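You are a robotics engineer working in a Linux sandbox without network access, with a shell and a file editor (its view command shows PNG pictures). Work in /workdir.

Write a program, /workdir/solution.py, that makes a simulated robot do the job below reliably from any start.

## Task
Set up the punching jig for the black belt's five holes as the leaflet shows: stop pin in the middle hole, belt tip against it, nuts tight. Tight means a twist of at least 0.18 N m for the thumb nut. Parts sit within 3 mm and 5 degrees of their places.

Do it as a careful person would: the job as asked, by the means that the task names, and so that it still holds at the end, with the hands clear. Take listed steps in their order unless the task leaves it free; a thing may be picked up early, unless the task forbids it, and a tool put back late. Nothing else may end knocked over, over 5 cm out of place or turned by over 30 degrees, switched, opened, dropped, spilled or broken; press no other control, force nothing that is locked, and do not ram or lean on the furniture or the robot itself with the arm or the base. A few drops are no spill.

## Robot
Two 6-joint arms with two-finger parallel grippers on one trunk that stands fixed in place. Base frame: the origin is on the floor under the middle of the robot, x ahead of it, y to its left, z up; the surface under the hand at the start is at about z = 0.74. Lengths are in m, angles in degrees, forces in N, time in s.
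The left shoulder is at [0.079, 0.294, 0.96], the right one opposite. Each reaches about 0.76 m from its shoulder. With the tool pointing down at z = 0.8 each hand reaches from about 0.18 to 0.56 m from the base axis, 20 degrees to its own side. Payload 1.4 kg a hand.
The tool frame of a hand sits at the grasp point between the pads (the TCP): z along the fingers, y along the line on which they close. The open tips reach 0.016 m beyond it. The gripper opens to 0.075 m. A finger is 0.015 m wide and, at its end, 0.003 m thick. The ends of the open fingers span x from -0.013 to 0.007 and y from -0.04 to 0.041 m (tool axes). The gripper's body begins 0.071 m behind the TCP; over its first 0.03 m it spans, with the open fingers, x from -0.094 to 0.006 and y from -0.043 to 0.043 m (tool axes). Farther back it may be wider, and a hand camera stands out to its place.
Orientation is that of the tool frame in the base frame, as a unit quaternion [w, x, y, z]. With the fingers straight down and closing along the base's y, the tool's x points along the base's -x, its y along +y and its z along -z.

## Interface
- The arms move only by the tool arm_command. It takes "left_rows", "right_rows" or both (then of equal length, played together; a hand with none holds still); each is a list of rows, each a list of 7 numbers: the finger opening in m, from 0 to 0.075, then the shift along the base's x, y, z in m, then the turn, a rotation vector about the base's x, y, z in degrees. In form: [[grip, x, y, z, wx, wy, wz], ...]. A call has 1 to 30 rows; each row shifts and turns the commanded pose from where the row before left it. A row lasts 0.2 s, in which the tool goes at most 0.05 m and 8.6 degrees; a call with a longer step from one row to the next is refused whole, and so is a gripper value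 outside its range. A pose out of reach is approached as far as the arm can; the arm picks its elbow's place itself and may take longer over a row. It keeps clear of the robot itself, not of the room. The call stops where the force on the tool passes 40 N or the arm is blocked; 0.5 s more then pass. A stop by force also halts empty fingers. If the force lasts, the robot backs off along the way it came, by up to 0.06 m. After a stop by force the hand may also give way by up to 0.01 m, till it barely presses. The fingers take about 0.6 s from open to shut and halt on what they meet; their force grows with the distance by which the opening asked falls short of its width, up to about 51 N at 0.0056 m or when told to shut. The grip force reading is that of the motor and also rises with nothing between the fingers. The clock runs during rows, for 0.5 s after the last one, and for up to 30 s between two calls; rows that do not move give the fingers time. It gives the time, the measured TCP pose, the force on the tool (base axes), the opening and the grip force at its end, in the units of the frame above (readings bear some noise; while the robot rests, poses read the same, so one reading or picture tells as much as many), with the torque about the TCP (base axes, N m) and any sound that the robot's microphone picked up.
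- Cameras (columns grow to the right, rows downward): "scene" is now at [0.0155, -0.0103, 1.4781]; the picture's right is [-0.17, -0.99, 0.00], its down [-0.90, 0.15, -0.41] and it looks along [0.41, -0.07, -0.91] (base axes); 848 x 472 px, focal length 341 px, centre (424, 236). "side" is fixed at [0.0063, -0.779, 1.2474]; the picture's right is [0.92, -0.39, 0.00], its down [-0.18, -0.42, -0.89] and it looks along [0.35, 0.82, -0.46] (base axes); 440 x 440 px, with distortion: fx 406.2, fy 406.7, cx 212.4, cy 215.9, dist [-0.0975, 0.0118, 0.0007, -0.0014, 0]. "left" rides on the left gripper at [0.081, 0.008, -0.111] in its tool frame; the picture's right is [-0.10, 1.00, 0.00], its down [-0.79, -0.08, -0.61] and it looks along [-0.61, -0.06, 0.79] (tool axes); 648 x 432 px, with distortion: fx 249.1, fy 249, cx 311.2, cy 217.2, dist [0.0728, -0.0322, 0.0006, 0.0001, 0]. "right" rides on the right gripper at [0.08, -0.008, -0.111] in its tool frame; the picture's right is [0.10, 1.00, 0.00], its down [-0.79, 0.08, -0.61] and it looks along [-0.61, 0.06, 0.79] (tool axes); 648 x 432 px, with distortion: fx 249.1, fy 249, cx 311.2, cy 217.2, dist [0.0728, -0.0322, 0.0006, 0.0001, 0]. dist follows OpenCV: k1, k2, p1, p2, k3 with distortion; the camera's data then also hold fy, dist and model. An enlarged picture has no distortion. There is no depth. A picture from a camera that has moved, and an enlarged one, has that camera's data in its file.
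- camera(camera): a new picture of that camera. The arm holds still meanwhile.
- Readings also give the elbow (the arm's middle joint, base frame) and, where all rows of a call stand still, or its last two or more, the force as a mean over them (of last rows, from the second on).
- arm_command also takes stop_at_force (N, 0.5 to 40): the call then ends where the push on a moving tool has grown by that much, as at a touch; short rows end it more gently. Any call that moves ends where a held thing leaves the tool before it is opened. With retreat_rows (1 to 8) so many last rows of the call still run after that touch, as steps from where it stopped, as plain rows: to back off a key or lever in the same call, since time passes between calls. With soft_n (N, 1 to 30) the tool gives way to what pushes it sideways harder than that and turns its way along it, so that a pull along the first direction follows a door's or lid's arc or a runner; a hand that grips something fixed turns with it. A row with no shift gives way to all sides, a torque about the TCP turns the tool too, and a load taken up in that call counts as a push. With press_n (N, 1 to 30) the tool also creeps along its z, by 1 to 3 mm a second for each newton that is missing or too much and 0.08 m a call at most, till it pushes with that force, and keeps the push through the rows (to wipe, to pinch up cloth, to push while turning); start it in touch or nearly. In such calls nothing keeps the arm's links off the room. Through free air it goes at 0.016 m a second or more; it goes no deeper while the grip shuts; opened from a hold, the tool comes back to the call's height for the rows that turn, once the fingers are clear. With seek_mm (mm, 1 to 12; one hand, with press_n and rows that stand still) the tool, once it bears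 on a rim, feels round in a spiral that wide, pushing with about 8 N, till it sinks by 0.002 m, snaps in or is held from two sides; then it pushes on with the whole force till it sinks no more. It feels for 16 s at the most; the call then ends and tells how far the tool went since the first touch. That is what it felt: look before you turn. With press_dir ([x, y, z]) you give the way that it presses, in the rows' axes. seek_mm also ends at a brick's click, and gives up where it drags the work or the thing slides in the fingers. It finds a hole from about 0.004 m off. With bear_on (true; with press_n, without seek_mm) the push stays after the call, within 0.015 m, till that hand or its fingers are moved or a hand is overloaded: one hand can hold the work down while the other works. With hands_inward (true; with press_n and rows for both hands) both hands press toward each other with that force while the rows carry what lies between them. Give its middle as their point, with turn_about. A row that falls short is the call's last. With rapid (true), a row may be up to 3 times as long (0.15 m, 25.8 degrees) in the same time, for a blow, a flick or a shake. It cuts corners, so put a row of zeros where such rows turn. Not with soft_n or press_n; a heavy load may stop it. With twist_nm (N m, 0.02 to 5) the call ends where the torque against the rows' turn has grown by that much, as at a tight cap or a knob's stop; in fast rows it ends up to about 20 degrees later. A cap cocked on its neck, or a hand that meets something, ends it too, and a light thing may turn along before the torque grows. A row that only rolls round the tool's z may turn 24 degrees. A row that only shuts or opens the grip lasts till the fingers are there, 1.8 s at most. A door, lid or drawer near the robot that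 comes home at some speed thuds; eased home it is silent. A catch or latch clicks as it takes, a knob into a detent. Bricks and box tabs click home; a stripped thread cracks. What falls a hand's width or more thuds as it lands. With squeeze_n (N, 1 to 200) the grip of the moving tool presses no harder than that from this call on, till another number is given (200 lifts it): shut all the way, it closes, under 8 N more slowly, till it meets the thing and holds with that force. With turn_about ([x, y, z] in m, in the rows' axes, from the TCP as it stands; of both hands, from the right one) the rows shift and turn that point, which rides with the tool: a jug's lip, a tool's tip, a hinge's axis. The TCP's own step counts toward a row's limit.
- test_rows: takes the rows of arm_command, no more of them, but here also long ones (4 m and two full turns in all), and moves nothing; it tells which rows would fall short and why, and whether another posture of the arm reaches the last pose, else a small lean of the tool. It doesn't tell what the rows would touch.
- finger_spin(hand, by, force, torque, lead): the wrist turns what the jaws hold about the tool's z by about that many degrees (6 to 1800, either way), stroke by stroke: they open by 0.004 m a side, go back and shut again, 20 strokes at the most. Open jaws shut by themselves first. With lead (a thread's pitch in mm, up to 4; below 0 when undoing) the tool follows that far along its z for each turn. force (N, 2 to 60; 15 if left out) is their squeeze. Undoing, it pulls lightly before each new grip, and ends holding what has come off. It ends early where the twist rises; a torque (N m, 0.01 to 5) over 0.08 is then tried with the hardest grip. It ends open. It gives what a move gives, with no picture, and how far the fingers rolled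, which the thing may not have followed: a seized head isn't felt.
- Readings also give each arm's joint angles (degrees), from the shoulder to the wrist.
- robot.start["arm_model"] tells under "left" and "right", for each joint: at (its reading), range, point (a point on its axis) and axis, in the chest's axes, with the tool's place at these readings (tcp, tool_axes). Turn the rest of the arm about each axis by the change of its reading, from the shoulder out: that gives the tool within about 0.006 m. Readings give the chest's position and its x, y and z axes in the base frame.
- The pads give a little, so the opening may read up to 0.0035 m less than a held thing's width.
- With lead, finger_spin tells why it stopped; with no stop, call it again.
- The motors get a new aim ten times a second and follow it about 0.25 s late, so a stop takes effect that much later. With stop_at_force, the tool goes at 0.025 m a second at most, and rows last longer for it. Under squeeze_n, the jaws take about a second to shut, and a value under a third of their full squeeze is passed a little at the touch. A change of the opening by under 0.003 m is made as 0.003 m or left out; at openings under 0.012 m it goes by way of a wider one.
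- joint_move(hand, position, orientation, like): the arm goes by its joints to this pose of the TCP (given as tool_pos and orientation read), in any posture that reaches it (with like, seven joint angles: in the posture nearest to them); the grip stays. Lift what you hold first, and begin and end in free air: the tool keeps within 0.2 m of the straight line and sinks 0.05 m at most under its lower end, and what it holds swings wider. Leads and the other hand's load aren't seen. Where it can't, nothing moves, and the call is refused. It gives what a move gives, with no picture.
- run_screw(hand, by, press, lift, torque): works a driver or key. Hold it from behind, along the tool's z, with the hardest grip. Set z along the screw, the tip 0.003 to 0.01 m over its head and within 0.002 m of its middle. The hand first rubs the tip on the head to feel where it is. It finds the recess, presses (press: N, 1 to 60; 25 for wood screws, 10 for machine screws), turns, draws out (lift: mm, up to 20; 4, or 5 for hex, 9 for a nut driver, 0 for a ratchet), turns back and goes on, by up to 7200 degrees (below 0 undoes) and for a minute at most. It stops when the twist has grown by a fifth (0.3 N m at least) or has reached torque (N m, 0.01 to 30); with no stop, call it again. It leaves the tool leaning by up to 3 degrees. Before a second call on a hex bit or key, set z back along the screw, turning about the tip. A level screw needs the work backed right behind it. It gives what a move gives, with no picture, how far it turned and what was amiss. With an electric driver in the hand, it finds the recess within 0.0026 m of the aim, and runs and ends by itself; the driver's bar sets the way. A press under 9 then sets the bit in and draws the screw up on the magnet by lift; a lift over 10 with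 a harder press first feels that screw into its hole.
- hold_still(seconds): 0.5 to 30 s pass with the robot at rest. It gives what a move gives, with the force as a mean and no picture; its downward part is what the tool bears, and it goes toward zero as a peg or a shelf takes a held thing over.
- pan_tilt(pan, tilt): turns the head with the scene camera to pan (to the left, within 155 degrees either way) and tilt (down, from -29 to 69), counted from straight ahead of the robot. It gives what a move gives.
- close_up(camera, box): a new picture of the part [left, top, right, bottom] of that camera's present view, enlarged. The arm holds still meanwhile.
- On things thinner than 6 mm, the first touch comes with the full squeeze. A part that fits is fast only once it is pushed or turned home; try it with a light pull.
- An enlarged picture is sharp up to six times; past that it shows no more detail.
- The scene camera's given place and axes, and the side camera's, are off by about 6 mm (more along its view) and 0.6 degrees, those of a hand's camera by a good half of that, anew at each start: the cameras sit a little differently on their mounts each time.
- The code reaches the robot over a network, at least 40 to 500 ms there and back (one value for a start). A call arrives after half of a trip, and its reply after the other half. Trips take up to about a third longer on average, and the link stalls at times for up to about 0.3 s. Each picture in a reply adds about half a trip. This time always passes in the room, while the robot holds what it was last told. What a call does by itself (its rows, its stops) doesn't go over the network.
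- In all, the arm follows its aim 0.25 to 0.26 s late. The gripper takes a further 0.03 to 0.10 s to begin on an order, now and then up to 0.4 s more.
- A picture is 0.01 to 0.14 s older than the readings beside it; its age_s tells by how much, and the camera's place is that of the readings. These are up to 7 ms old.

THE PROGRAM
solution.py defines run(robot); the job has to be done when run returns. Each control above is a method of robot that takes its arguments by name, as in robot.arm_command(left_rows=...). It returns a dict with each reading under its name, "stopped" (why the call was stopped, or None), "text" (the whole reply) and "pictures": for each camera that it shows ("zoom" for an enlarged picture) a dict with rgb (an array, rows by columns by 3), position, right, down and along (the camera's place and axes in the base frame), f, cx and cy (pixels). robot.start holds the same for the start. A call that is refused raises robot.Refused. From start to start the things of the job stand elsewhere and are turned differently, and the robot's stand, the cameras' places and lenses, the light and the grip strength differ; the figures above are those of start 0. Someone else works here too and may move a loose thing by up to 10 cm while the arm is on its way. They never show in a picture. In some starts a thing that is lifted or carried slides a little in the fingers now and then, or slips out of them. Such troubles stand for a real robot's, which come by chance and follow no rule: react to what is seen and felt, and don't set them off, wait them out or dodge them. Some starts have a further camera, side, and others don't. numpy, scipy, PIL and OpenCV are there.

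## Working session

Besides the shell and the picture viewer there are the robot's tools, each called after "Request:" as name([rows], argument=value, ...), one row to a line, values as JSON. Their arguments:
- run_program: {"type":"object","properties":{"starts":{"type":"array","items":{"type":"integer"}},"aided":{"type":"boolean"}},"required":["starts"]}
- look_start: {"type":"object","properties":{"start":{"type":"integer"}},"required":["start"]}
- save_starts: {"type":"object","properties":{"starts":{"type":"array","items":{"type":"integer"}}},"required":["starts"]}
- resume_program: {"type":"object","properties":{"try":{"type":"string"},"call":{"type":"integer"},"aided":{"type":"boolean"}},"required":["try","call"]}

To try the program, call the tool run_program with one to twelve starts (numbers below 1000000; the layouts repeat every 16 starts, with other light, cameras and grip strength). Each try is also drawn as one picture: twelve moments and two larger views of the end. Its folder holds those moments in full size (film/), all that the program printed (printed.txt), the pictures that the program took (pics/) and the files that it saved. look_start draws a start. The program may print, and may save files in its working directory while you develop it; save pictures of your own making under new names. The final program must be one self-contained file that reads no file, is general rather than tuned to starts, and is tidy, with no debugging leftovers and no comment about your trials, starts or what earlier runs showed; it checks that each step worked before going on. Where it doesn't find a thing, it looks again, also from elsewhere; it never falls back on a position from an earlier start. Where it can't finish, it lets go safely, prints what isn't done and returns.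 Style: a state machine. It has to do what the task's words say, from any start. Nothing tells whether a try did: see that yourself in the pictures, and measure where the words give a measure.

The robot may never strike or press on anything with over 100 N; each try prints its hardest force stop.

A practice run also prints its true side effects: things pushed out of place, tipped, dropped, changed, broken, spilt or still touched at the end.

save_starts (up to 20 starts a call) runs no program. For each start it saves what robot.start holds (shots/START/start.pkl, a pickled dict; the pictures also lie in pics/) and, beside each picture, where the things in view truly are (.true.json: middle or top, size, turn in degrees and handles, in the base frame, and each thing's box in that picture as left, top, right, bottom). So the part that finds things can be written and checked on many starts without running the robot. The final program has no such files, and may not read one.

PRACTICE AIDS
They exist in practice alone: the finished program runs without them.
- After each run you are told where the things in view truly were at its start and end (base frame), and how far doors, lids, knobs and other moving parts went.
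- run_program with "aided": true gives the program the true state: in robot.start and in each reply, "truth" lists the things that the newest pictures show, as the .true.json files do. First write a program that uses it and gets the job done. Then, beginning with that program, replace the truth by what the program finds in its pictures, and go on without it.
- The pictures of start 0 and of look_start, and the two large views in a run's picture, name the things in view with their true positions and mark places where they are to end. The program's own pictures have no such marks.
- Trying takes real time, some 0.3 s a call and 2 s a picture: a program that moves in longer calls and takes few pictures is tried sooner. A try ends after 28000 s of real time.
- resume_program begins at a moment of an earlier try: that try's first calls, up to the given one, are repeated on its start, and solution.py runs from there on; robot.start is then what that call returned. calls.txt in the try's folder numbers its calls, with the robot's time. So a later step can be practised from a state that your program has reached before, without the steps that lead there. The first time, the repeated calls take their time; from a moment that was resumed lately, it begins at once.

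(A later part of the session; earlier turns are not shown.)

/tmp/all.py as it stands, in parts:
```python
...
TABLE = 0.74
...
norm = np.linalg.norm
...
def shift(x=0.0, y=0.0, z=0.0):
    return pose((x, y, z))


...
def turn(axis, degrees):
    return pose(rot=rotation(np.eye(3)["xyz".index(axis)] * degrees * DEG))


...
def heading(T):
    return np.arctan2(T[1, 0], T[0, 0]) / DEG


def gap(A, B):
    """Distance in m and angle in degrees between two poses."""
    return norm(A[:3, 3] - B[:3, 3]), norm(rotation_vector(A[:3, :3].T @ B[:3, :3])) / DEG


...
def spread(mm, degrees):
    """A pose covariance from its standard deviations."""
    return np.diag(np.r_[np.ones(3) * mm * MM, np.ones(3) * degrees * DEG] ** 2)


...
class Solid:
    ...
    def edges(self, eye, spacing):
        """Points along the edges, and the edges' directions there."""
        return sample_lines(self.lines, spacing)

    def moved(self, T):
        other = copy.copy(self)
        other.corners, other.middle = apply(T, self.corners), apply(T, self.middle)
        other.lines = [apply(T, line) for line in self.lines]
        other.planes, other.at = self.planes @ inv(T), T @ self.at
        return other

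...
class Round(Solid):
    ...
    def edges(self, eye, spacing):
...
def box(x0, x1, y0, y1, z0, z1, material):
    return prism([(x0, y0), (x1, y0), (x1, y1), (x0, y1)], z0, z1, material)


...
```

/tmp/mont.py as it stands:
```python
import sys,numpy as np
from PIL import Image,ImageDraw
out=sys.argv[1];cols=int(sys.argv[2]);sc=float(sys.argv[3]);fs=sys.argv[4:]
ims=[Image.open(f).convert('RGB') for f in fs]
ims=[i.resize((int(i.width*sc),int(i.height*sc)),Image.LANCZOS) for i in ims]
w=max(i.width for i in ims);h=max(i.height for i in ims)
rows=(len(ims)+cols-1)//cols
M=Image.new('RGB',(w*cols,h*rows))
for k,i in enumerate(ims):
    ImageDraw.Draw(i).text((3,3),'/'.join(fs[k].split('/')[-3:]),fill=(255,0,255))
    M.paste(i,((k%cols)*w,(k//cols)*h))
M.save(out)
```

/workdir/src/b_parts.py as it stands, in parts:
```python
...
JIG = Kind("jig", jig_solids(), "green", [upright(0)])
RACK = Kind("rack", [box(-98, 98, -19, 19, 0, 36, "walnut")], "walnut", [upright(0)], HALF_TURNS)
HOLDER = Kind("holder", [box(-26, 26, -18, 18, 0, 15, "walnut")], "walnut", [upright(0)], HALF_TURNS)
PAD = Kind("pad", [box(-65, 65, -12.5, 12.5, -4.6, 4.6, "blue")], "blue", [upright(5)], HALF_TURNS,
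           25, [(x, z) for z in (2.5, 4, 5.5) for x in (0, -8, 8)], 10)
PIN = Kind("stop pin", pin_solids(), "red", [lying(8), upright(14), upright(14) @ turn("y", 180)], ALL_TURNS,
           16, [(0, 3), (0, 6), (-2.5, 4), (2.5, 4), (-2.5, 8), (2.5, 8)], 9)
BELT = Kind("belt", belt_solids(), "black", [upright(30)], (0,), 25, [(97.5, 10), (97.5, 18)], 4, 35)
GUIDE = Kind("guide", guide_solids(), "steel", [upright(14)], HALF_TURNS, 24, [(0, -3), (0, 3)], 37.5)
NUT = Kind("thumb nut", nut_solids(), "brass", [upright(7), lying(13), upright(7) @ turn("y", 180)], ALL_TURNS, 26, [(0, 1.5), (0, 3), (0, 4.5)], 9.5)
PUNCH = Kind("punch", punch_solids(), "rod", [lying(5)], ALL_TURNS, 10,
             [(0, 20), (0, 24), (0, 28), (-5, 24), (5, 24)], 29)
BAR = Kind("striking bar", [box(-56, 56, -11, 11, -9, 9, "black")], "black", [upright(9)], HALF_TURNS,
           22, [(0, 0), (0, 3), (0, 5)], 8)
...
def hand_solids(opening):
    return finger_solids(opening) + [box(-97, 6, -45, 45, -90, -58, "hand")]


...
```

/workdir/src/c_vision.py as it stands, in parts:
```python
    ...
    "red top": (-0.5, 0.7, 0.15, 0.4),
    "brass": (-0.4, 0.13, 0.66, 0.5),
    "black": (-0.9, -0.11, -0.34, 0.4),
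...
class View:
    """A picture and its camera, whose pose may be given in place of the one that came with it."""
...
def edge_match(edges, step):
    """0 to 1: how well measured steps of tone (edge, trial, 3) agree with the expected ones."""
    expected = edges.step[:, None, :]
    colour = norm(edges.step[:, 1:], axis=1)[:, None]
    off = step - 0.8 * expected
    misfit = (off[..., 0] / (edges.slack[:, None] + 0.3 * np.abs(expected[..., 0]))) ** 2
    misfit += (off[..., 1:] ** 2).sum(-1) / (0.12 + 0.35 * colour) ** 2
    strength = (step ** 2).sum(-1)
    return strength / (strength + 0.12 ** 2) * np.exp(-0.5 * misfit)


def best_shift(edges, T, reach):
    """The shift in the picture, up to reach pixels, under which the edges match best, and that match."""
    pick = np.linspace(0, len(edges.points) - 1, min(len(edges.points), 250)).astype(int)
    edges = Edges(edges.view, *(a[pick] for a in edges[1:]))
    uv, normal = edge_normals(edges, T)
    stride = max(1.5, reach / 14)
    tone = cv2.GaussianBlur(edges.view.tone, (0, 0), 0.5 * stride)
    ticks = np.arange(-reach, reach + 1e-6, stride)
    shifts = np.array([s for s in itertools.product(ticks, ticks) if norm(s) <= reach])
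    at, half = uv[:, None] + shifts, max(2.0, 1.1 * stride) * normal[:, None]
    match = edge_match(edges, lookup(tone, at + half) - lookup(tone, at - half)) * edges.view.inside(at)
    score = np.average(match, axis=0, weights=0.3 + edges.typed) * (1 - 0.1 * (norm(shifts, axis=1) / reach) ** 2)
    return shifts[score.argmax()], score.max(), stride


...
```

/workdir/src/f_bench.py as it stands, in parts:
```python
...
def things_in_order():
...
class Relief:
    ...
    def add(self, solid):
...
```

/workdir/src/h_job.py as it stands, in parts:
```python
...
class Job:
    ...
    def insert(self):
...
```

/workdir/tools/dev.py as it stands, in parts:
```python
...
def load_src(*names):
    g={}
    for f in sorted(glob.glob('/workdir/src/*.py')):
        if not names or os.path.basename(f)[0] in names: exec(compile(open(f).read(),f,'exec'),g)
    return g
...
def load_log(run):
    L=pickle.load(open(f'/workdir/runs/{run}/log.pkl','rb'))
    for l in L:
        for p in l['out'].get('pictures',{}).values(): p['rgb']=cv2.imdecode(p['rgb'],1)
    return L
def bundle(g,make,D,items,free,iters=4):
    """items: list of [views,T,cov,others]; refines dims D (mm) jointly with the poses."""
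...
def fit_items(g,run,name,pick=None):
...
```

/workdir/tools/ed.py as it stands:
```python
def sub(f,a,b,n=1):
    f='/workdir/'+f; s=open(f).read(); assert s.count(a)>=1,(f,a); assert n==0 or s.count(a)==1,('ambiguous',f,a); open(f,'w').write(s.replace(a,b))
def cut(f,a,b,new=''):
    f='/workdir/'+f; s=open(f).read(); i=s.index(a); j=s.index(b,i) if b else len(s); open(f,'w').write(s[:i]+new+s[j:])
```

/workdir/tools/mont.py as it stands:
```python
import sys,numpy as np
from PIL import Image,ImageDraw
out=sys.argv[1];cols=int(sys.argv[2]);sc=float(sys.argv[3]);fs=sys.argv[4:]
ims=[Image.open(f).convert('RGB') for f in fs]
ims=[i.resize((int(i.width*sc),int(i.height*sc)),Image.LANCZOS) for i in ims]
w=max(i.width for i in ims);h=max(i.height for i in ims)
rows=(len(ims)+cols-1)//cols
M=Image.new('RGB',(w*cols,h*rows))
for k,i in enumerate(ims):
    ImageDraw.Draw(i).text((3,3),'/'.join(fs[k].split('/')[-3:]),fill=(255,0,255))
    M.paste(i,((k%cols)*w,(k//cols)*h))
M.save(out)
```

View /tmp/m.png

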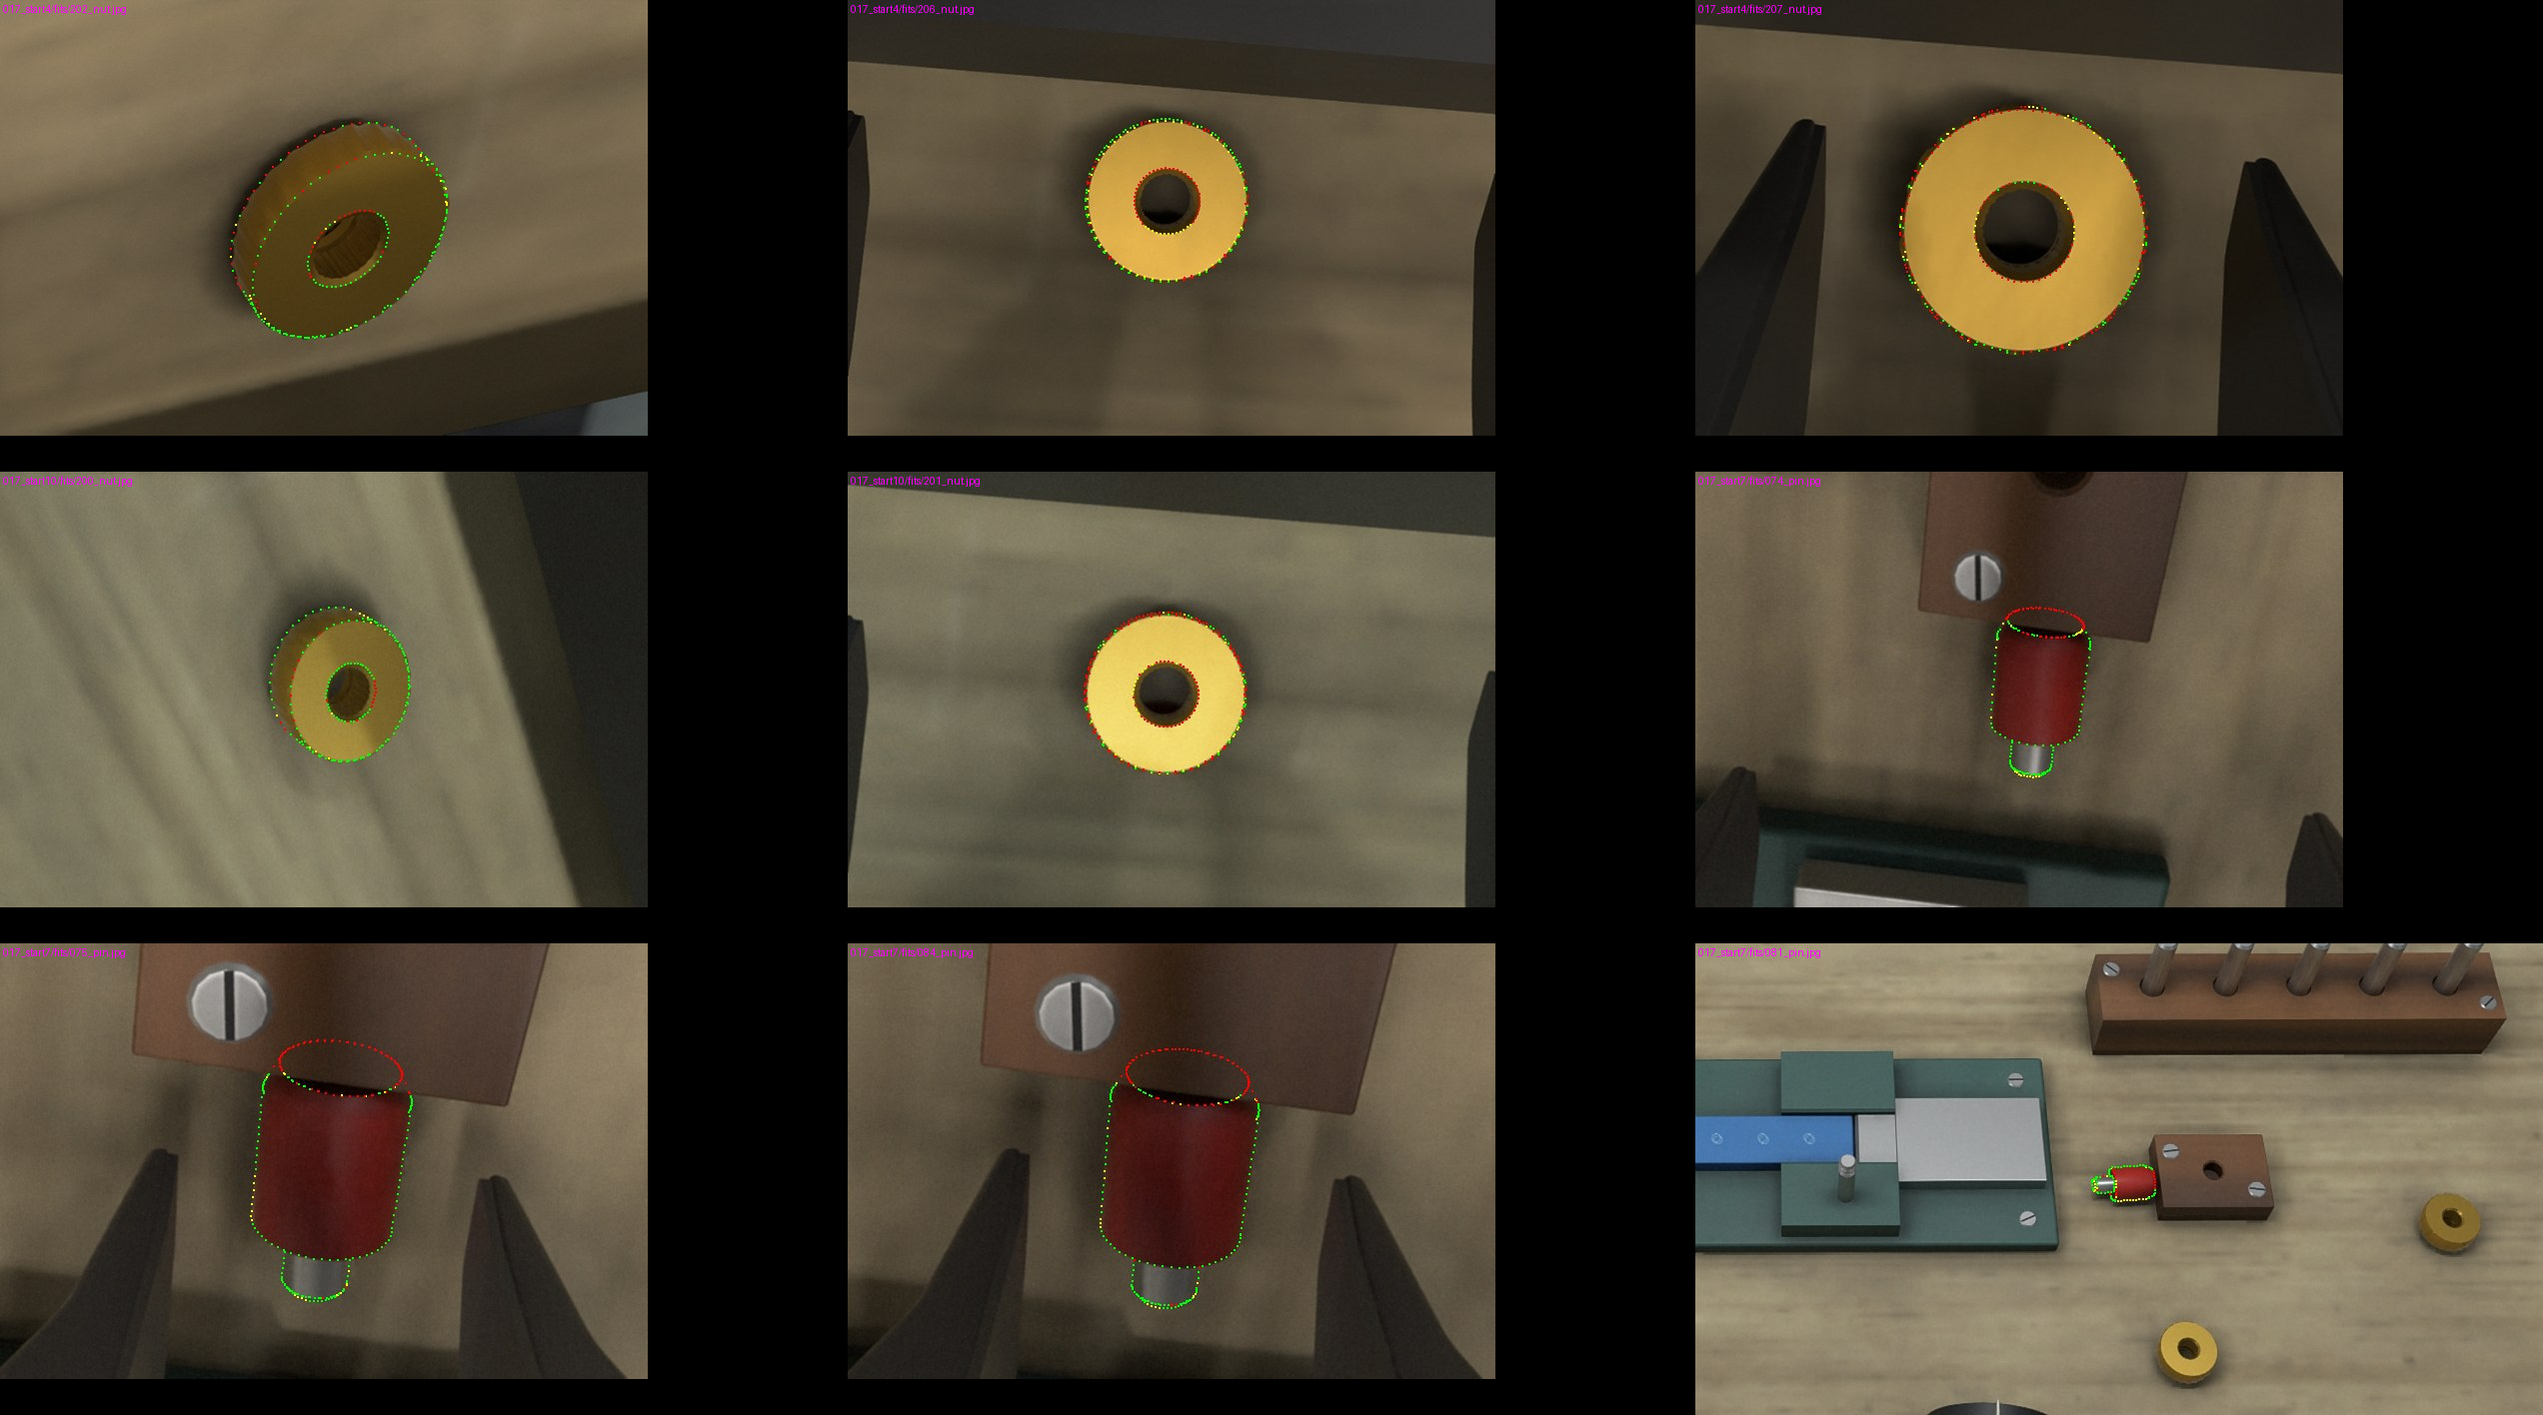

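```bash
cd /workdir && grep -H holder runs/017_start*/debug.txt runs/016*/debug.txt | cut -c1-110; cat /tmp/q.py; python tools/mont.py /tmp/m.png 2 1 runs/017_start7/fits/*holder* runs/017_start0/fits/*holder* runs/017_start13/fits/*holder*
```

```text
runs/017_start0/debug.txt:9   fit 6 S holder q0.64 75 [-1.4  -0.37  0.06  0.05  0.04 -0.05]
runs/017_start10/debug.txt:9   fit 4 S holder q0.63 69 [-0.43  0.02  0.21 -0.02  0.03  0.32]
runs/017_start10/debug.txt:10   fit 5 S holder q0.36 57 [ 3.64 -0.91  0.57  0.03  0.01 -4.27]
runs/017_start10/debug.txt:10   fit 6 S holder q0.19 69 [ 4.25  1.14  1.24 -0.02  0.02 -1.27]
runs/017_start13/debug.txt:9   fit 4 S holder q0.64 69 [-0.75 -0.01 -0.05  0.04  0.02  0.15]
runs/017_start15/debug.txt:9   fit 6 S holder q0.64 78 [-2.   -0.44  0.1  -0.02  0.01  0.23]
runs/017_start3/debug.txt:9   fit 4 S holder q0.63 69 [-0.98  0.07  0.13 -0.    0.03 -0.08]
runs/017_start4/debug.txt:9   fit 6 S holder q0.65 69 [-0.21 -0.57  0.13  0.03 -0.    0.08]
runs/017_start6/debug.txt:9   fit 6 S holder q0.66 69 [-0.84 -0.37  0.02  0.05  0.02  0.22]
runs/017_start6/debug.txt:10   fit 7 S holder q0.28 58 [ 1.19  0.39  0.37 -0.02  0.01 -2.05]
runs/017_start6/debug.txt:10   fit 8 S holder q0.35 58 [ 0.93  0.46  0.33 -0.01  0.    6.58]
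runs/017_start7/debug.txt:9   fit 6 S holder q0.60 75 [-1.19  0.62  0.01 -0.03  0.03  4.9 ]
runs/017_start7/debug.txt:9   fit 7 S holder q0.27 62 [-1.65  1.08 -0.28  0.   -0.01  0.35]
runs/017_start7/debug.txt:10   fit 8 S holder q0.14 59 [ 3.46  4.3   1.32 -0.03  0.05  1.62]
runs/017_start7/debug.txt:11   fit 9 S holder q0.23 59 [ 1.57 -2.71 -0.28  0.01  0.02  0.03]
runs/017_start7/debug.txt:11   fit 10 S holder q0.19 70 [-3.94 -3.53 -0.95 -0.01 -0.01 -1.15]
runs/016_start0/debug.txt:9   fit 6 S holder q0.63 75 [-1.12 -0.43  0.11  0.07  0.07 -0.16]
runs/016_start13/debug.txt:9   fit 4 S holder q0.66 69 [-1.16  0.08 -0.05  0.04 -0.   -4.68]
runs/016_start2/debug.txt:9   fit 4 S holder q0.63 69 [-1.61 -0.21  0.18 -0.06  0.04 -0.07]
runs/016_start2/debug.txt:10   fit 5 S holder q0.30 57 [ 0.02  1.05  0.28 -0.02 -0.01 -1.5 ]
runs/016_start4/debug.txt:9   fit 6 S holder q0.63 69 [-0.29 -0.66  0.12  0.04  0.04 -0.01]
runs/016_start4/debug.txt:10   fit 7 S holder q0.39 57 [-0.44  0.1  -0.04 -0.   -0.01 -3.76]
runs/016_start4/debug.txt:10   fit 8 S holder q0.43 57 [ 1.31 -0.13  0.35  0.01  0.02  4.7 ]
runs/016_start4/debug.txt:10   fit 9 S holder q0.32 58 [ 1.79  3.8   1.35 -0.05 -0.    1.36]
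import sys; sys.path.insert(0,'/workdir/tools')
from dev import *
g=load_src(); globals().update(g)
np.set_printoptions(precision=2,suppress=True,linewidth=200)
for run in sys.argv[1:]:
  for name,K in (('pad',PAD),('pin',PIN),('belt',BELT),('guide',GUIDE),('nut',NUT),('jig',JIG),('bar',BAR)):
    F={f['n']:f for f in pickle.load(open(f'/workdir/runs/{run}/fits.pkl','rb'))}
    out=[]
    for views,T,cov,others,_,n in fit_items(g,run,name)[:14]:
        if F[n]['fit'][2]<0.45: continue
        out.append('%d:%.2f>%.2f'%(n,F[n]['fit'][2],fit(views,K.solids,F[n]['T0'],cov,others).quality))
    print(run,name,*out)
```

View /tmp/m.png

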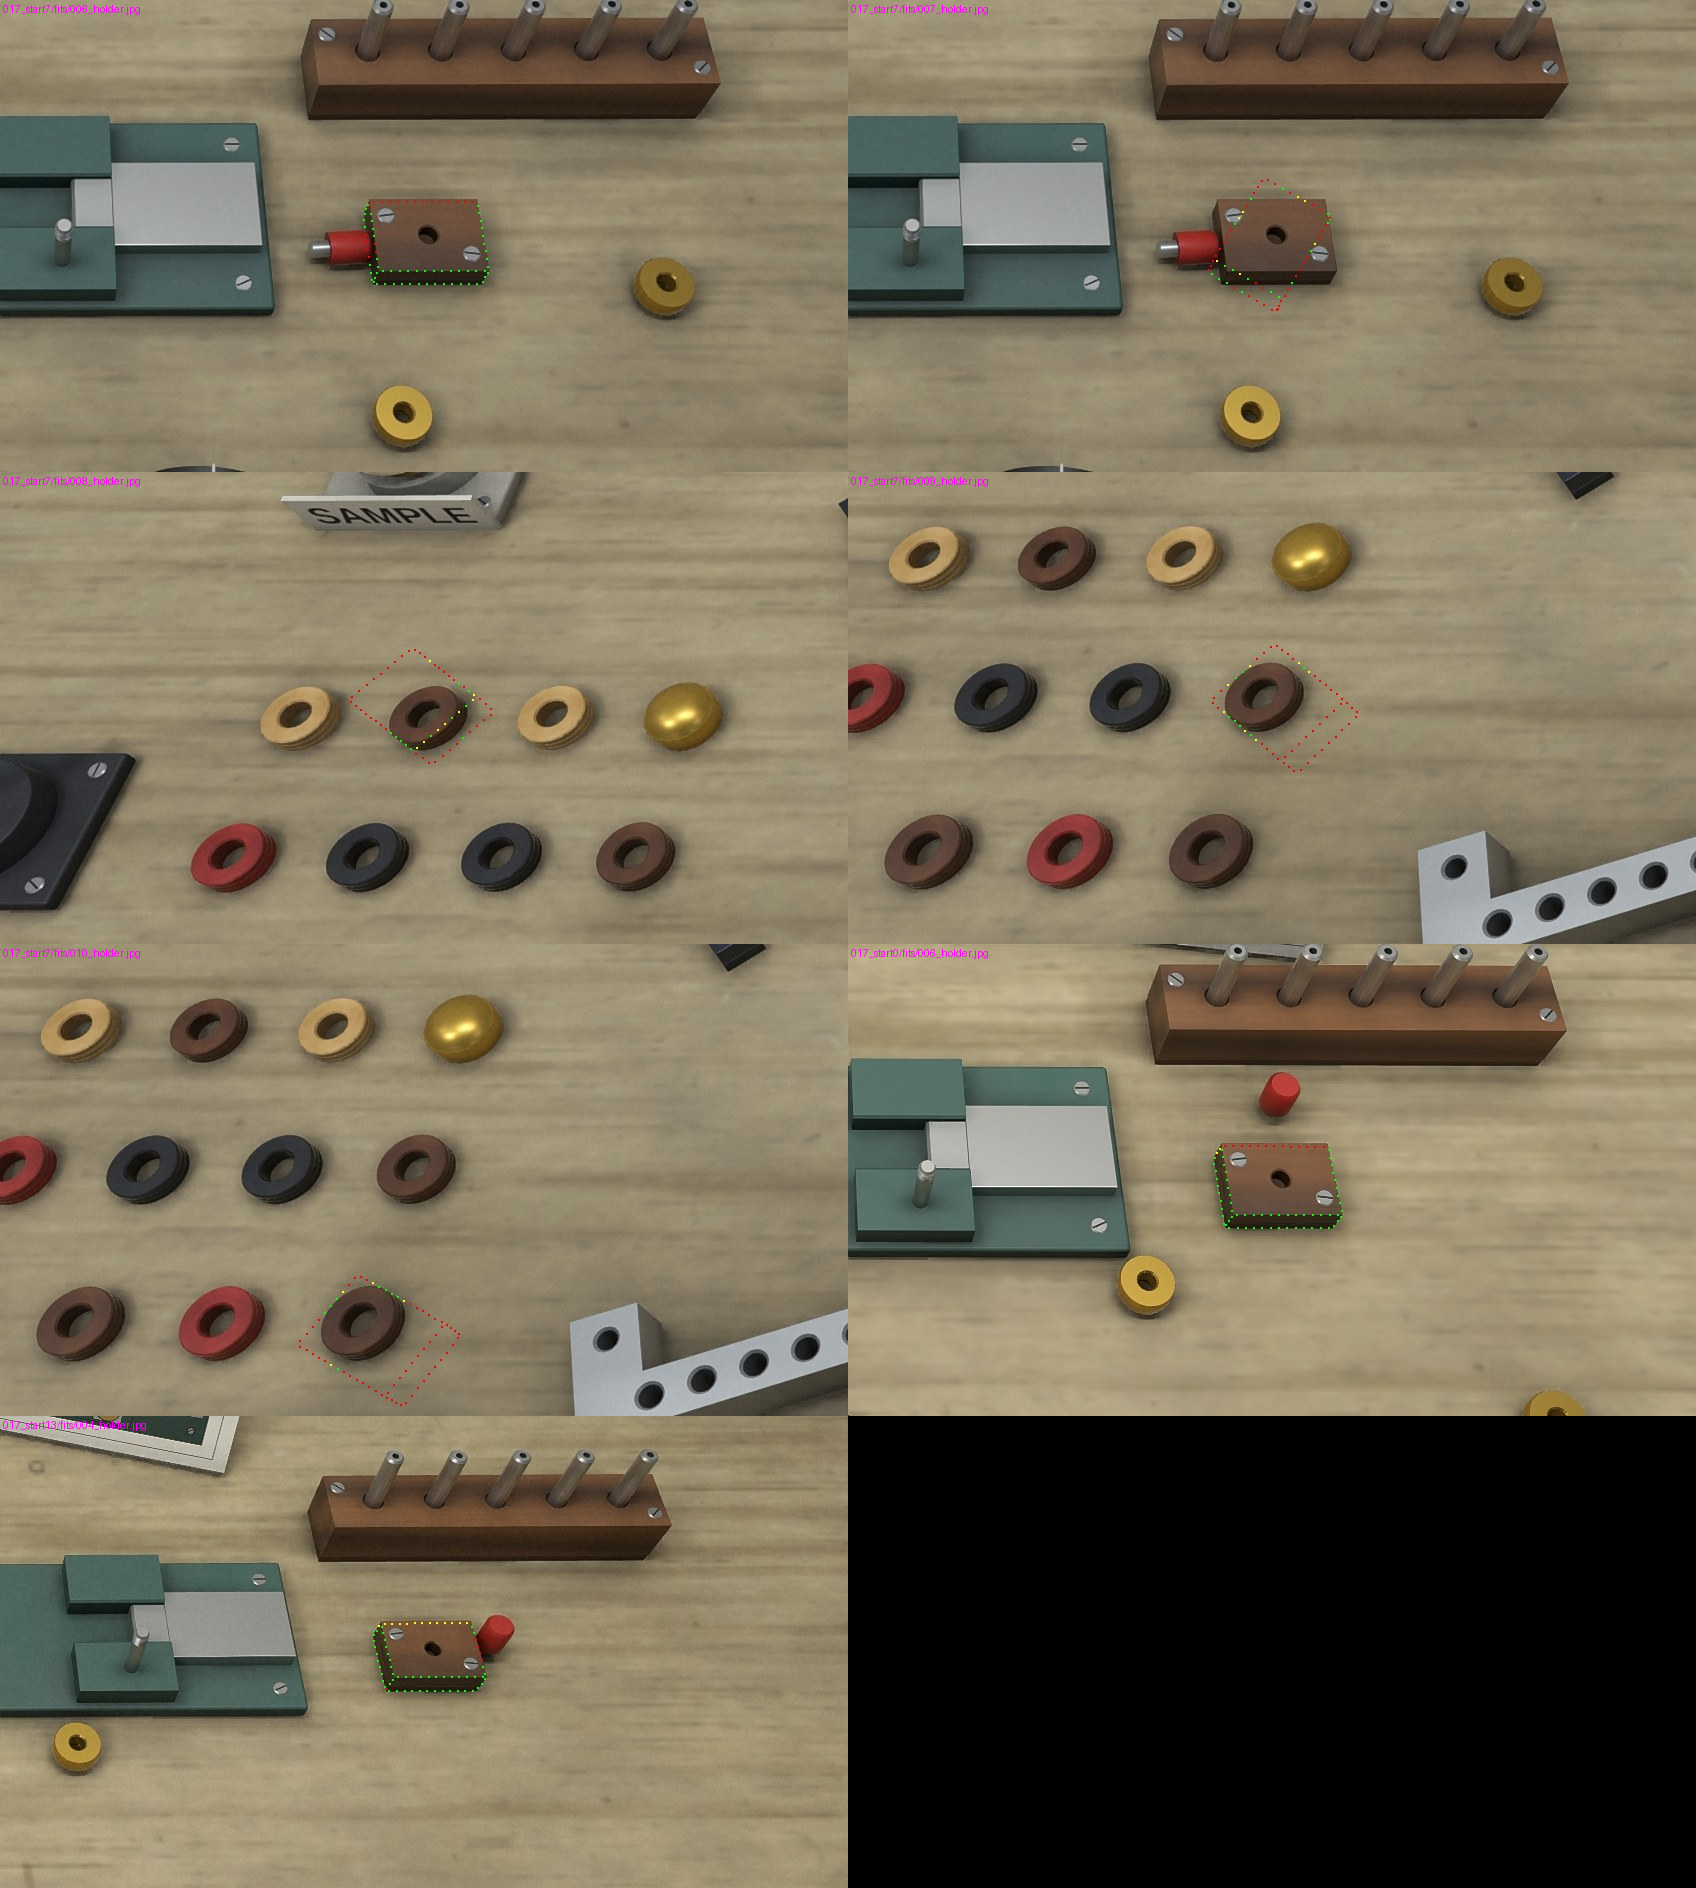

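```bash
cd /workdir && cat > /tmp/b.py <<'EOF'
import sys; sys.path.insert(0,'/workdir/tools')
from dev import *
g=load_src(); globals().update(g)
runs=[f'017_start{s}' for s in (0,3,4,6,7,10,13,15)]
for name,D in (('holder',dict(L=26.,W=19.,H=15.)),('rack',dict(L=98.,W=19.,H=36.))):
    items=[]
    for r in runs:
        for it in fit_items(g,r,name,lambda f:f['fit'][2]>0.55)[:1]:
            it[1]=shift(*it[1][:2,3],TABLE)@turn('z',heading(it[1])); it[2]=spread(np.array([3,3,.3]),np.array([.1,.1,2])); items.append(it)
    bundle(g,lambda D:[box(-D['L'],D['L'],-D['W'],D['W'],0,D['H'],'walnut')],D,items,list(D))
EOF
python /tmp/b.py
```

```text
0 [0.945 0.282] [0.84 0.22] {'L': 25.91, 'W': 18.91, 'H': 15.65}
1 [0.957 0.177] [0.85 0.13] {'L': 25.9, 'W': 18.9, 'H': 15.75}
2 [0.958 0.173] [0.85 0.11] {'L': 25.9, 'W': 18.89, 'H': 15.77}
3 [0.958 0.179] [0.85 0.1 ] {'L': 25.9, 'W': 18.89, 'H': 15.79}
0 [0.885 0.338] [0.85 0.25] {'L': 98.14, 'W': 19.08, 'H': 35.47}
1 [0.894 0.242] [0.86 0.19] {'L': 98.16, 'W': 19.09, 'H': 35.42}
2 [0.894 0.217] [0.86 0.18] {'L': 98.17, 'W': 19.08, 'H': 35.42}
3 [0.895 0.215] [0.86 0.17] {'L': 98.17, 'W': 19.08, 'H': 35.42}
```

```bash
cd /workdir && python - <<'EOF'
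import sys; sys.path.insert(0,'tools')
from ed import *
sub('src/b_parts.py','box(-26, 26, -18, 18, 0, 15, "walnut")','box(-26, 26, -19, 19, 0, 15.8, "walnut")')
sub('src/b_parts.py','box(-98, 98, -19, 19, 0, 36, "walnut")','box(-98, 98, -19, 19, 0, 35.5, "walnut")')
EOF
cat > /tmp/ds.py <<'EOF'
import sys; sys.path.insert(0,'/workdir/tools')
from dev import *
import random
g=load_src(); globals().update(g)
out=[]
for run in [f'017_start{s}' for s in (0,3,4,6,7,10,13,15)]+['016_start2']:
    L=load_log(run); F=pickle.load(open(f'/workdir/runs/{run}/fits.pkl','rb')); seen=set()
    for f in F:
        if f['name'] in('finger','jig','rack','holder') or f['fit'][3]<10: continue
        pics=[list(L[c-1]['out']['pictures'].values())[0] for c,cam in f['cams']]
        scene=pics[0]['rgb'].shape[1]>700
        key=(f['name'],scene,*(f['T0'][:3,3]*100).round(),round(f['T0'][2,2]),round(f['fit'][2]*10))
        if scene and key in seen: continue
        seen.add(key)
        st=L[f['call']-1]['state']; others=[]
        for n,k,T in f['others']:
            if n=='hand' and k>2:
                side=min(('left','right'),key=lambda s:np.linalg.norm(np.array(st[s+'_tool_pos'])-T[:3,3])); others.append(('hand',st[side+'_grip_width'],T))
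            elif n!='hand': others.append((n,k,T))
        out.append(dict(run=run,n=f['n'],name=f['name'],scene=scene,pics=[dict(p,rgb=cv2.imencode('.png',p['rgb'])[1]) for p in pics],cams=[c for _,c in f['cams']],T0=f['T0'],cov=f['cov'],q=f['fit'][2],T=f['fit'][0],others=others))
pickle.dump(out,open('/tmp/ds.pkl','wb')); print(len(out))
import collections; print(collections.Counter((o['name'],o['scene']) for o in out))
EOF
python /tmp/ds.py
cat > /tmp/ev.py <<'EOF'
import sys; sys.path.insert(0,'/workdir/tools')
from dev import *
g=load_src(); globals().update(g)
np.set_printoptions(precision=2,suppress=True,linewidth=200)
K={k.name.split()[-1]:k for k in (JIG,RACK,HOLDER,PAD,PIN,BELT,GUIDE,NUT,PUNCH,BAR)}
D=pickle.load(open('/tmp/ds.pkl','rb'))
def item(d):
    views=[View(dict(p,rgb=cv2.imdecode(p['rgb'],1)),c) for p,c in zip(d['pics'],d['cams'])]
    others=[]
    for n,k,T in d['others']:
        if n=='hand': others.append((hand_solids(k),T))
        elif n=='jig':
            S=list(JIG.solids)
            for t in things_in_order():
                if len(S)+len(t.kind.solids)<=k and len(S)<k: S+=[s.moved(t.seat) for s in t.kind.solids]
                else: break
            others.append((S,T))
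        else: others.append((K[n].solids,T))
    return views,others
def evaluate(names=None):
    R={}
    for d in D:
        if names and d['name'] not in names: continue
        views,others=item(d); f=g['fit'](views,K[d['name']].solids,d['T0'],d['cov'],others)
        R.setdefault((d['name'],'S' if d['scene'] else 'H'),[]).append((d['q'],f.quality,d['run'][-2:]+':%d'%d['n'],gap(f.pose,d['T'])[0]*1e3))
    for k,v in sorted(R.items()):
        hi=[x for x in v if x[0]>.47]; lo=[x for x in v if x[0]<=.47]
        print(k,'hi',len(hi),np.percentile([x[0] for x in hi],(0,10,50)),'->',np.percentile([x[1] for x in hi],(0,10,50)),'moved %.2f'%max(x[3] for x in hi),end=' ')
        if lo: print('lo',len(lo),np.percentile([x[0] for x in lo],(50,90)),'->',np.percentile([x[1] for x in lo],(50,90)),' '.join('%s=%.2f>%.2f'%(x[2],x[0],x[1]) for x in sorted(lo,key=lambda x:-x[1])[:8]),end='')
        print()
if __name__=='__main__': evaluate(sys.argv[1:])
EOF
python - <<'EOF'
import sys; sys.path.insert(0,'/workdir/tools')
from ed import *
cut('src/c_vision.py','    misfit = (off[..., 0] / (edges.slack','def best_shift','''    light = (off[..., 0] / (edges.slack[:, None] + 0.3 * np.abs(expected[..., 0]) + 0.5 * colour)) ** 2
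    hue = (off[..., 1:] ** 2).sum(-1) / (0.12 + 0.35 * colour) ** 2
    strength = (step ** 2).sum(-1)
    return strength / (strength + 0.12 ** 2) * np.exp(-0.5 * hue) / (1 + light / 3) ** 2


''')
sub('src/c_vision.py','"brass": (-0.4, 0.13, 0.66, 0.5)','"brass": (-0.2, 0.13, 0.66, 0.6)')
EOF
time python /tmp/ev.py
```

```text
1006
Counter({('nut', False): 467, ('nut', True): 101, ('pin', False): 96, ('punch', False): 61, ('pad', False): 54, ('belt', False): 53, ('pin', True): 51, ('guide', False): 30, ('guide', True): 22, ('pad', True): 21, ('belt', True): 18, ('bar', True): 16, ('bar', False): 12, ('punch', True): 4})
('bar', 'H') hi 12 [0.65 0.9  0.94] -> [0.69 0.91 0.94] moved 0.06 
('bar', 'S') hi 12 [0.59 0.86 0.91] -> [0.59 0.86 0.91] moved 0.03 lo 4 [0.24 0.33] -> [0.25 0.45] t2:205=0.37>0.53 t2:204=0.26>0.27 t2:207=0.22>0.23 t2:203=0.10>0.10
('belt', 'H') hi 52 [0.58 0.66 0.81] -> [0.6  0.67 0.82] moved 1.45 lo 1 [0.13 0.13] -> [0.14 0.14] t0:81=0.13>0.14
('belt', 'S') hi 14 [0.71 0.79 0.86] -> [0.58 0.71 0.84] moved 2.65 lo 4 [0.11 0.16] -> [0.1  0.17] 13:135=0.17>0.20 15:16=0.13>0.11 15:14=0.08>0.09 15:15=0.09>0.09
('guide', 'H') hi 30 [0.74 0.77 0.8 ] -> [0.75 0.77 0.8 ] moved 0.03 
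('guide', 'S') hi 14 [0.73 0.74 0.82] -> [0.61 0.72 0.8 ] moved 0.11 lo 8 [0.08 0.17] -> [0.09 0.17] 15:19=0.21>0.20 13:13=0.16>0.16 t3:12=0.09>0.13 t3:14=0.05>0.09 t2:15=0.09>0.08 t7:23=0.07>0.07 t3:13=0.06>0.06 t2:14=0.03>0.03
('nut', 'H') hi 83 [0.47 0.52 0.72] -> [0.47 0.58 0.74] moved 0.98 lo 384 [0.33 0.42] -> [0.35 0.44] t2:142=0.46>0.72 t2:143=0.44>0.71 t2:139=0.39>0.70 t4:227=0.46>0.62 t4:207=0.35>0.55 t4:224=0.43>0.55 10:201=0.32>0.54 t4:203=0.42>0.54
('nut', 'S') hi 61 [0.47 0.53 0.72] -> [0.42 0.52 0.72] moved 0.63 lo 40 [0.34 0.4 ] -> [0.36 0.42] 13:25=0.46>0.48 t4:341=0.45>0.46 15:27=0.44>0.45 t4:30=0.40>0.43 t4:31=0.40>0.42 t4:33=0.40>0.42 10:20=0.39>0.41 t4:32=0.41>0.41
('pad', 'H') hi 52 [0.5  0.68 0.87] -> [0.42 0.8  0.94] moved 0.61 lo 2 [0.25 0.42] -> [0.26 0.43] t3:76=0.47>0.47 t3:52=0.04>0.04
('pad', 'S') hi 17 [0.5  0.62 0.92] -> [0.   0.   0.92] moved 0.68 lo 4 [0.25 0.31] -> [0.23 0.42] 15:64=0.27>0.44 t3:60=0.32>0.39 t3:59=0.06>0.07 t0:208=0.22>0.00
('pin', 'H') hi 36 [0.49 0.58 0.77] -> [0.53 0.7  0.79] moved 0.53 lo 60 [0.24 0.34] -> [0.26 0.35] t7:84=0.45>0.49 t7:75=0.43>0.48 t7:204=0.35>0.36 t7:95=0.34>0.35 t7:186=0.34>0.35 t7:190=0.34>0.35 t7:131=0.34>0.35 t7:172=0.34>0.35
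('pin', 'S') hi 39 [0.5  0.55 0.65] -> [0.52 0.56 0.67] moved 0.37 lo 12 [0.28 0.36] -> [0.29 0.47] t7:17=0.35>0.49 t7:14=0.46>0.48 t7:94=0.36>0.38 t7:16=0.29>0.34 t7:92=0.32>0.33 t7:93=0.30>0.30 t7:91=0.26>0.28 t3:93=0.13>0.25
('punch', 'H') hi 61 [0.65 0.76 0.87] -> [0.71 0.82 0.88] moved 1.77 
('punch', 'S') hi 4 [0.66 0.74 0.92] -> [0.1  0.11 0.15] moved 1.35 
real	3m7.797s
user	2m18.001s
sys	0m4.563s
```

```bash
cd /workdir && f=runs/017_start13/debug.txt; n=$(grep -n "does not meet" $f | head -1 | cut -d: -f1); sed -n "$((n-42)),$((n+12))p" $f | cut -c1-150; grep -n -E "TROUBLE|plan (left|right)|== slide|sits" $f | cut -c1-140 | sed -n 6,34p
```

```text
201   settle 2 calls, left [-0.14  0.42  0.11  0.19  0.06  0.07]
202   fit 89 H belt q0.74 121 [-0.16  0.62  0.84 -0.24 -0.19  0.07]
203   settle 1 calls, left [-0.14 -0.24  0.64  0.12  0.14  0.05]
203 == grasp belt t=271
204     step [-0.06 -0.09 -5.  ] short [ 0.16  0.51 -0.18] F [-0.2  0.3 -0.2] T [-0.02 -0.01 -0.01]
205     step [ 0.03  0.15 -5.  ] short [ 0.67 -0.09  0.1 ] F [0.9 0.3 0.5] T [-0.03  0.   -0.01]
206     step [ 0.29  0.05 -5.  ] short [1.09 1.16 0.13] F [-1.1  0.   0.1] T [ 0.05 -0.01  0.  ]
207     step [ 0.61  0.5  -5.  ] short [-0.53 -0.45  0.27] F [-0.6 -0.1  0.7] T [-0.02  0.   -0.03]
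208     step [ 0.15  0.12 -5.  ] short [0.06 0.62 0.64] F [-0.4  0.3  0.6] T [-0.02  0.02 -0.01]
209     step [ 0.12  0.32 -3.06] short [ 0.18  0.51 -0.78] F [-1.  -0.9  1. ] T [-0.02 -0.02 -0.01]
210     step [ 0.14  0.39 -1.5 ] short [-0.47 -0.33  0.8 ] F [ 1.7 -0.1 -0.2] T [-0.04  0.02  0.02]
210   lower -> -0.5 off [ 0.26 -0.25 -0.52]
213   fit 90 H belt q0.82 81 [ 0.13  0.12 -0.01 -0.25 -0.07 -0.12]
213    grip 0.0248 33.2 None Tz 0.02
213 == carry belt t=280
216   settle 1 calls, left [ 0.98  0.78  0.62 -0.17 -0.17  0.2 ]
216 == align belt t=286
218   fit 91 H jig q0.70 141 [-0.27 -1.09 -0.98 -0.09 -0.01  0.1 ]
218   fit 92 H belt q0.78 160 [ 0.02  0.7   0.77  0.45  0.08 -0.02]
219   settle 1 calls, left [-0.39 -0.41  0.62  0.02  0.23 -0.02]
221   fit 93 H jig q0.82 148 [-0.13 -0.19 -0.03  0.05  0.    0.06]
221   fit 94 H belt q0.62 157 [ 0.06 -0.02  0.26  0.1  -0.04 -0.02]
221 == insert belt t=288
222     step [-0.16 -0.24 -2.59] short [0.81 0.41 0.44] F [-4.6 -1.3 -0.4] T [ 0.02  0.03 -0.03]
223     step [ 0.23  0.02 -1.5 ] short [ 0.52 -0.25 -0.33] F [ 0.6  0.5 -1.1] T [-0.05  0.02  0.  ]
224     step [ 0.   0.  -1.5] short [-0.4  -0.28  0.02] F [-0.4  0.  -0.4] T [0.   0.02 0.  ]
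225     step [ 0.   0.  -1.5] short [-0.39 -0.08  0.17] F [ 0.4 -0.1  0.1] T [-0.01  0.   -0.06]
226     step [ 0.   0.  -1.5] short [ 0.1  -0.39 -1.29] F [1.3 0.7 0.7] T [-0.02 -0.01 -0.05]
227     step [ 0.   0.  -1.5] short [-0.01  0.94 -0.99] F [3.6 1.6 5.1] T [ 0.03  0.1  -0.06]
228     step [ 0.   0.  -1.5] short [ 0.1  -0.   -1.16] F [1.8 0.9 7.1] T [ 0.12  0.05 -0.05]
229     step [0.   0.   2.13] short [-0.2   0.43  1.95] F [-2.7 -1.1  1.3] T [0.01 0.01 0.02]
229   lower -> -0.9 off [-0.07 -0.38 -0.68]
229 == slide belt t=297
232     step [-0.01  1.5   0.  ] short [ 0.41 -0.52 -0.08] F [-1.  -0.7 -0.1] T [-0.03  0.02  0.04]
233     step [-0.01  1.5   0.  ] short [-0.68 -0.42  0.14] F [-1.5 -0.8 -0.4] T [-0.04  0.01  0.01]
234     step [-0.01  1.5   0.  ] short [0.2  0.59 0.01] F [-0.9 -0.1  0.5] T [-0.02  0.    0.  ]
235     step [-0.01  1.5   0.  ] short [-0.69  0.19  0.13] F [-1.3 -0.8 -0.1] T [-0.01 -0.01  0.03]
236     step [-0.01  1.5   0.  ] short [ 0.21 -0.52 -0.06] F [-2.9 -1.5  0.6] T [-0.04 -0.01  0.03]
237     step [-0.01  1.5   0.  ] short [0.1  0.7  0.01] F [-0.1 -0.6  0.1] T [0.07 0.   0.  ]
238     step [-0.01  1.5   0.  ] short [0.31 0.38 0.22] F [-4.3 -2.  -0.8] T [0.03 0.   0.02]
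239     step [-0.01  1.5   0.  ] short [ 0.11  0.79 -0.58] F [ 0.3 -1.3 -0.3] T [ 0.19  0.03 -0.04]
240     step [-0.01  1.5   0.  ] short [ 0.01  0.97 -0.65] F [-1.9 -2.5 -0.2] T [0.13 0.01 0.02]
240    TROUBLE the belt's tip does not meet the stop pin
240 == recover belt t=308
240 == carry belt t=308
243   settle 1 calls, left [-1.15 -0.21 -1.5  -0.   -0.17 -0.05]
243 == align belt t=311
245   fit 95 H jig q0.55 138 [ 0.88 -0.62  0.04 -0.06 -0.05 -0.02]
245   fit 96 H belt q0.72 147 [ 1.17  0.82  3.73  0.65 -0.42 -0.6 ]
246   settle 1 calls, left [ 0.47  0.08 -0.29 -0.21  0.28  0.01]
248   fit 97 H jig q0.70 140 [-0.75 -0.83 -0.4   0.03 -0.    0.04]
248   fit 98 H belt q0.58 143 [-0.02 -0.12  0.06 -0.05 -0.09  0.  ]
248 == insert belt t=313
249     step [-0.05 -0.25 -3.84] short [-0.08  0.73  0.27] F [0.3 0.1 0.5] T [0.03 0.01 0.02]
250     step [-0.06  0.14 -1.5 ] short [-0.17 -0.02 -0.27] F [-2.7  0.1 -1.1] T [-0.02  0.02 -0.01]
205:229 == slide belt t=297
215:240    TROUBLE the belt's tip does not meet the stop pin
235:256 == slide belt t=322
245:267    TROUBLE the belt's tip does not meet the stop pin
265:283 == slide belt t=347
276:295    TROUBLE the belt's tip does not meet the stop pin
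296:317    plan right tilt -10 pinch [97.5  0.  10. ] open 0.039 final True [ 31.  24. 126.  38.  -7.  43.] [ 18.  50.  74.  59. -10.  72.]
334:355 == slide belt t=430
343:365    TROUBLE the belt's tip does not meet the stop pin
363:384 == slide belt t=457
372:394    TROUBLE the belt's tip does not meet the stop pin
391:410 == slide belt t=482
400:420    TROUBLE the belt's tip does not meet the stop pin
420:444    plan right tilt 10 pinch [97.5  0.  10. ] open 0.039 final True [ 21.  11. 139.  24.   8.  53.] [10. 44. 81. 53. 10. 80.]
437:461    TROUBLE the right arm was stopped: stopped in row 5 (right hand): the held thing left the tool; the commanded pose is now the mea
445:474    plan right tilt 10 pinch [97.5  0.  10. ] open 0.039 final True [ 20.  10. 141.  23.   8.  54.] [10. 44. 81. 53. 10. 80.]
481:513 == slide belt t=601
497:531    sits [-1.41  0.18  0.    0.    0.   -0.07]
502:538    plan right tilt 10 pinch [ 0.  0. -3.] open 0.038 final True [55. 61. 62. 49.  5. 32.] [24. 54. 70. 52.  9. 66.]
552:590    sits [0.18 0.21 0.   0.   0.   0.13]
557:598    plan right tilt 20 pinch [0.  0.  1.5] open 0.04 final True [ 25.  36. 112.  17. -13. -38.] [ 29.  57.  57.  50. -14. -42.]
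595:639    sits [ 0.07  0.39  7.    0.    0.   -0.  ]
734:799    TROUBLE no way was found to take the thumb nut to its place
740:804    TROUBLE no way was found to take the thumb nut to its place
746:809    TROUBLE no way was found to take the thumb nut to its place
752:814    TROUBLE no way was found to take the thumb nut to its place
758:819    TROUBLE no way was found to take the thumb nut to its place
764:824    TROUBLE no way was found to take the thumb nut to its place
770:829    TROUBLE no way was found to take the thumb nut to its place
```

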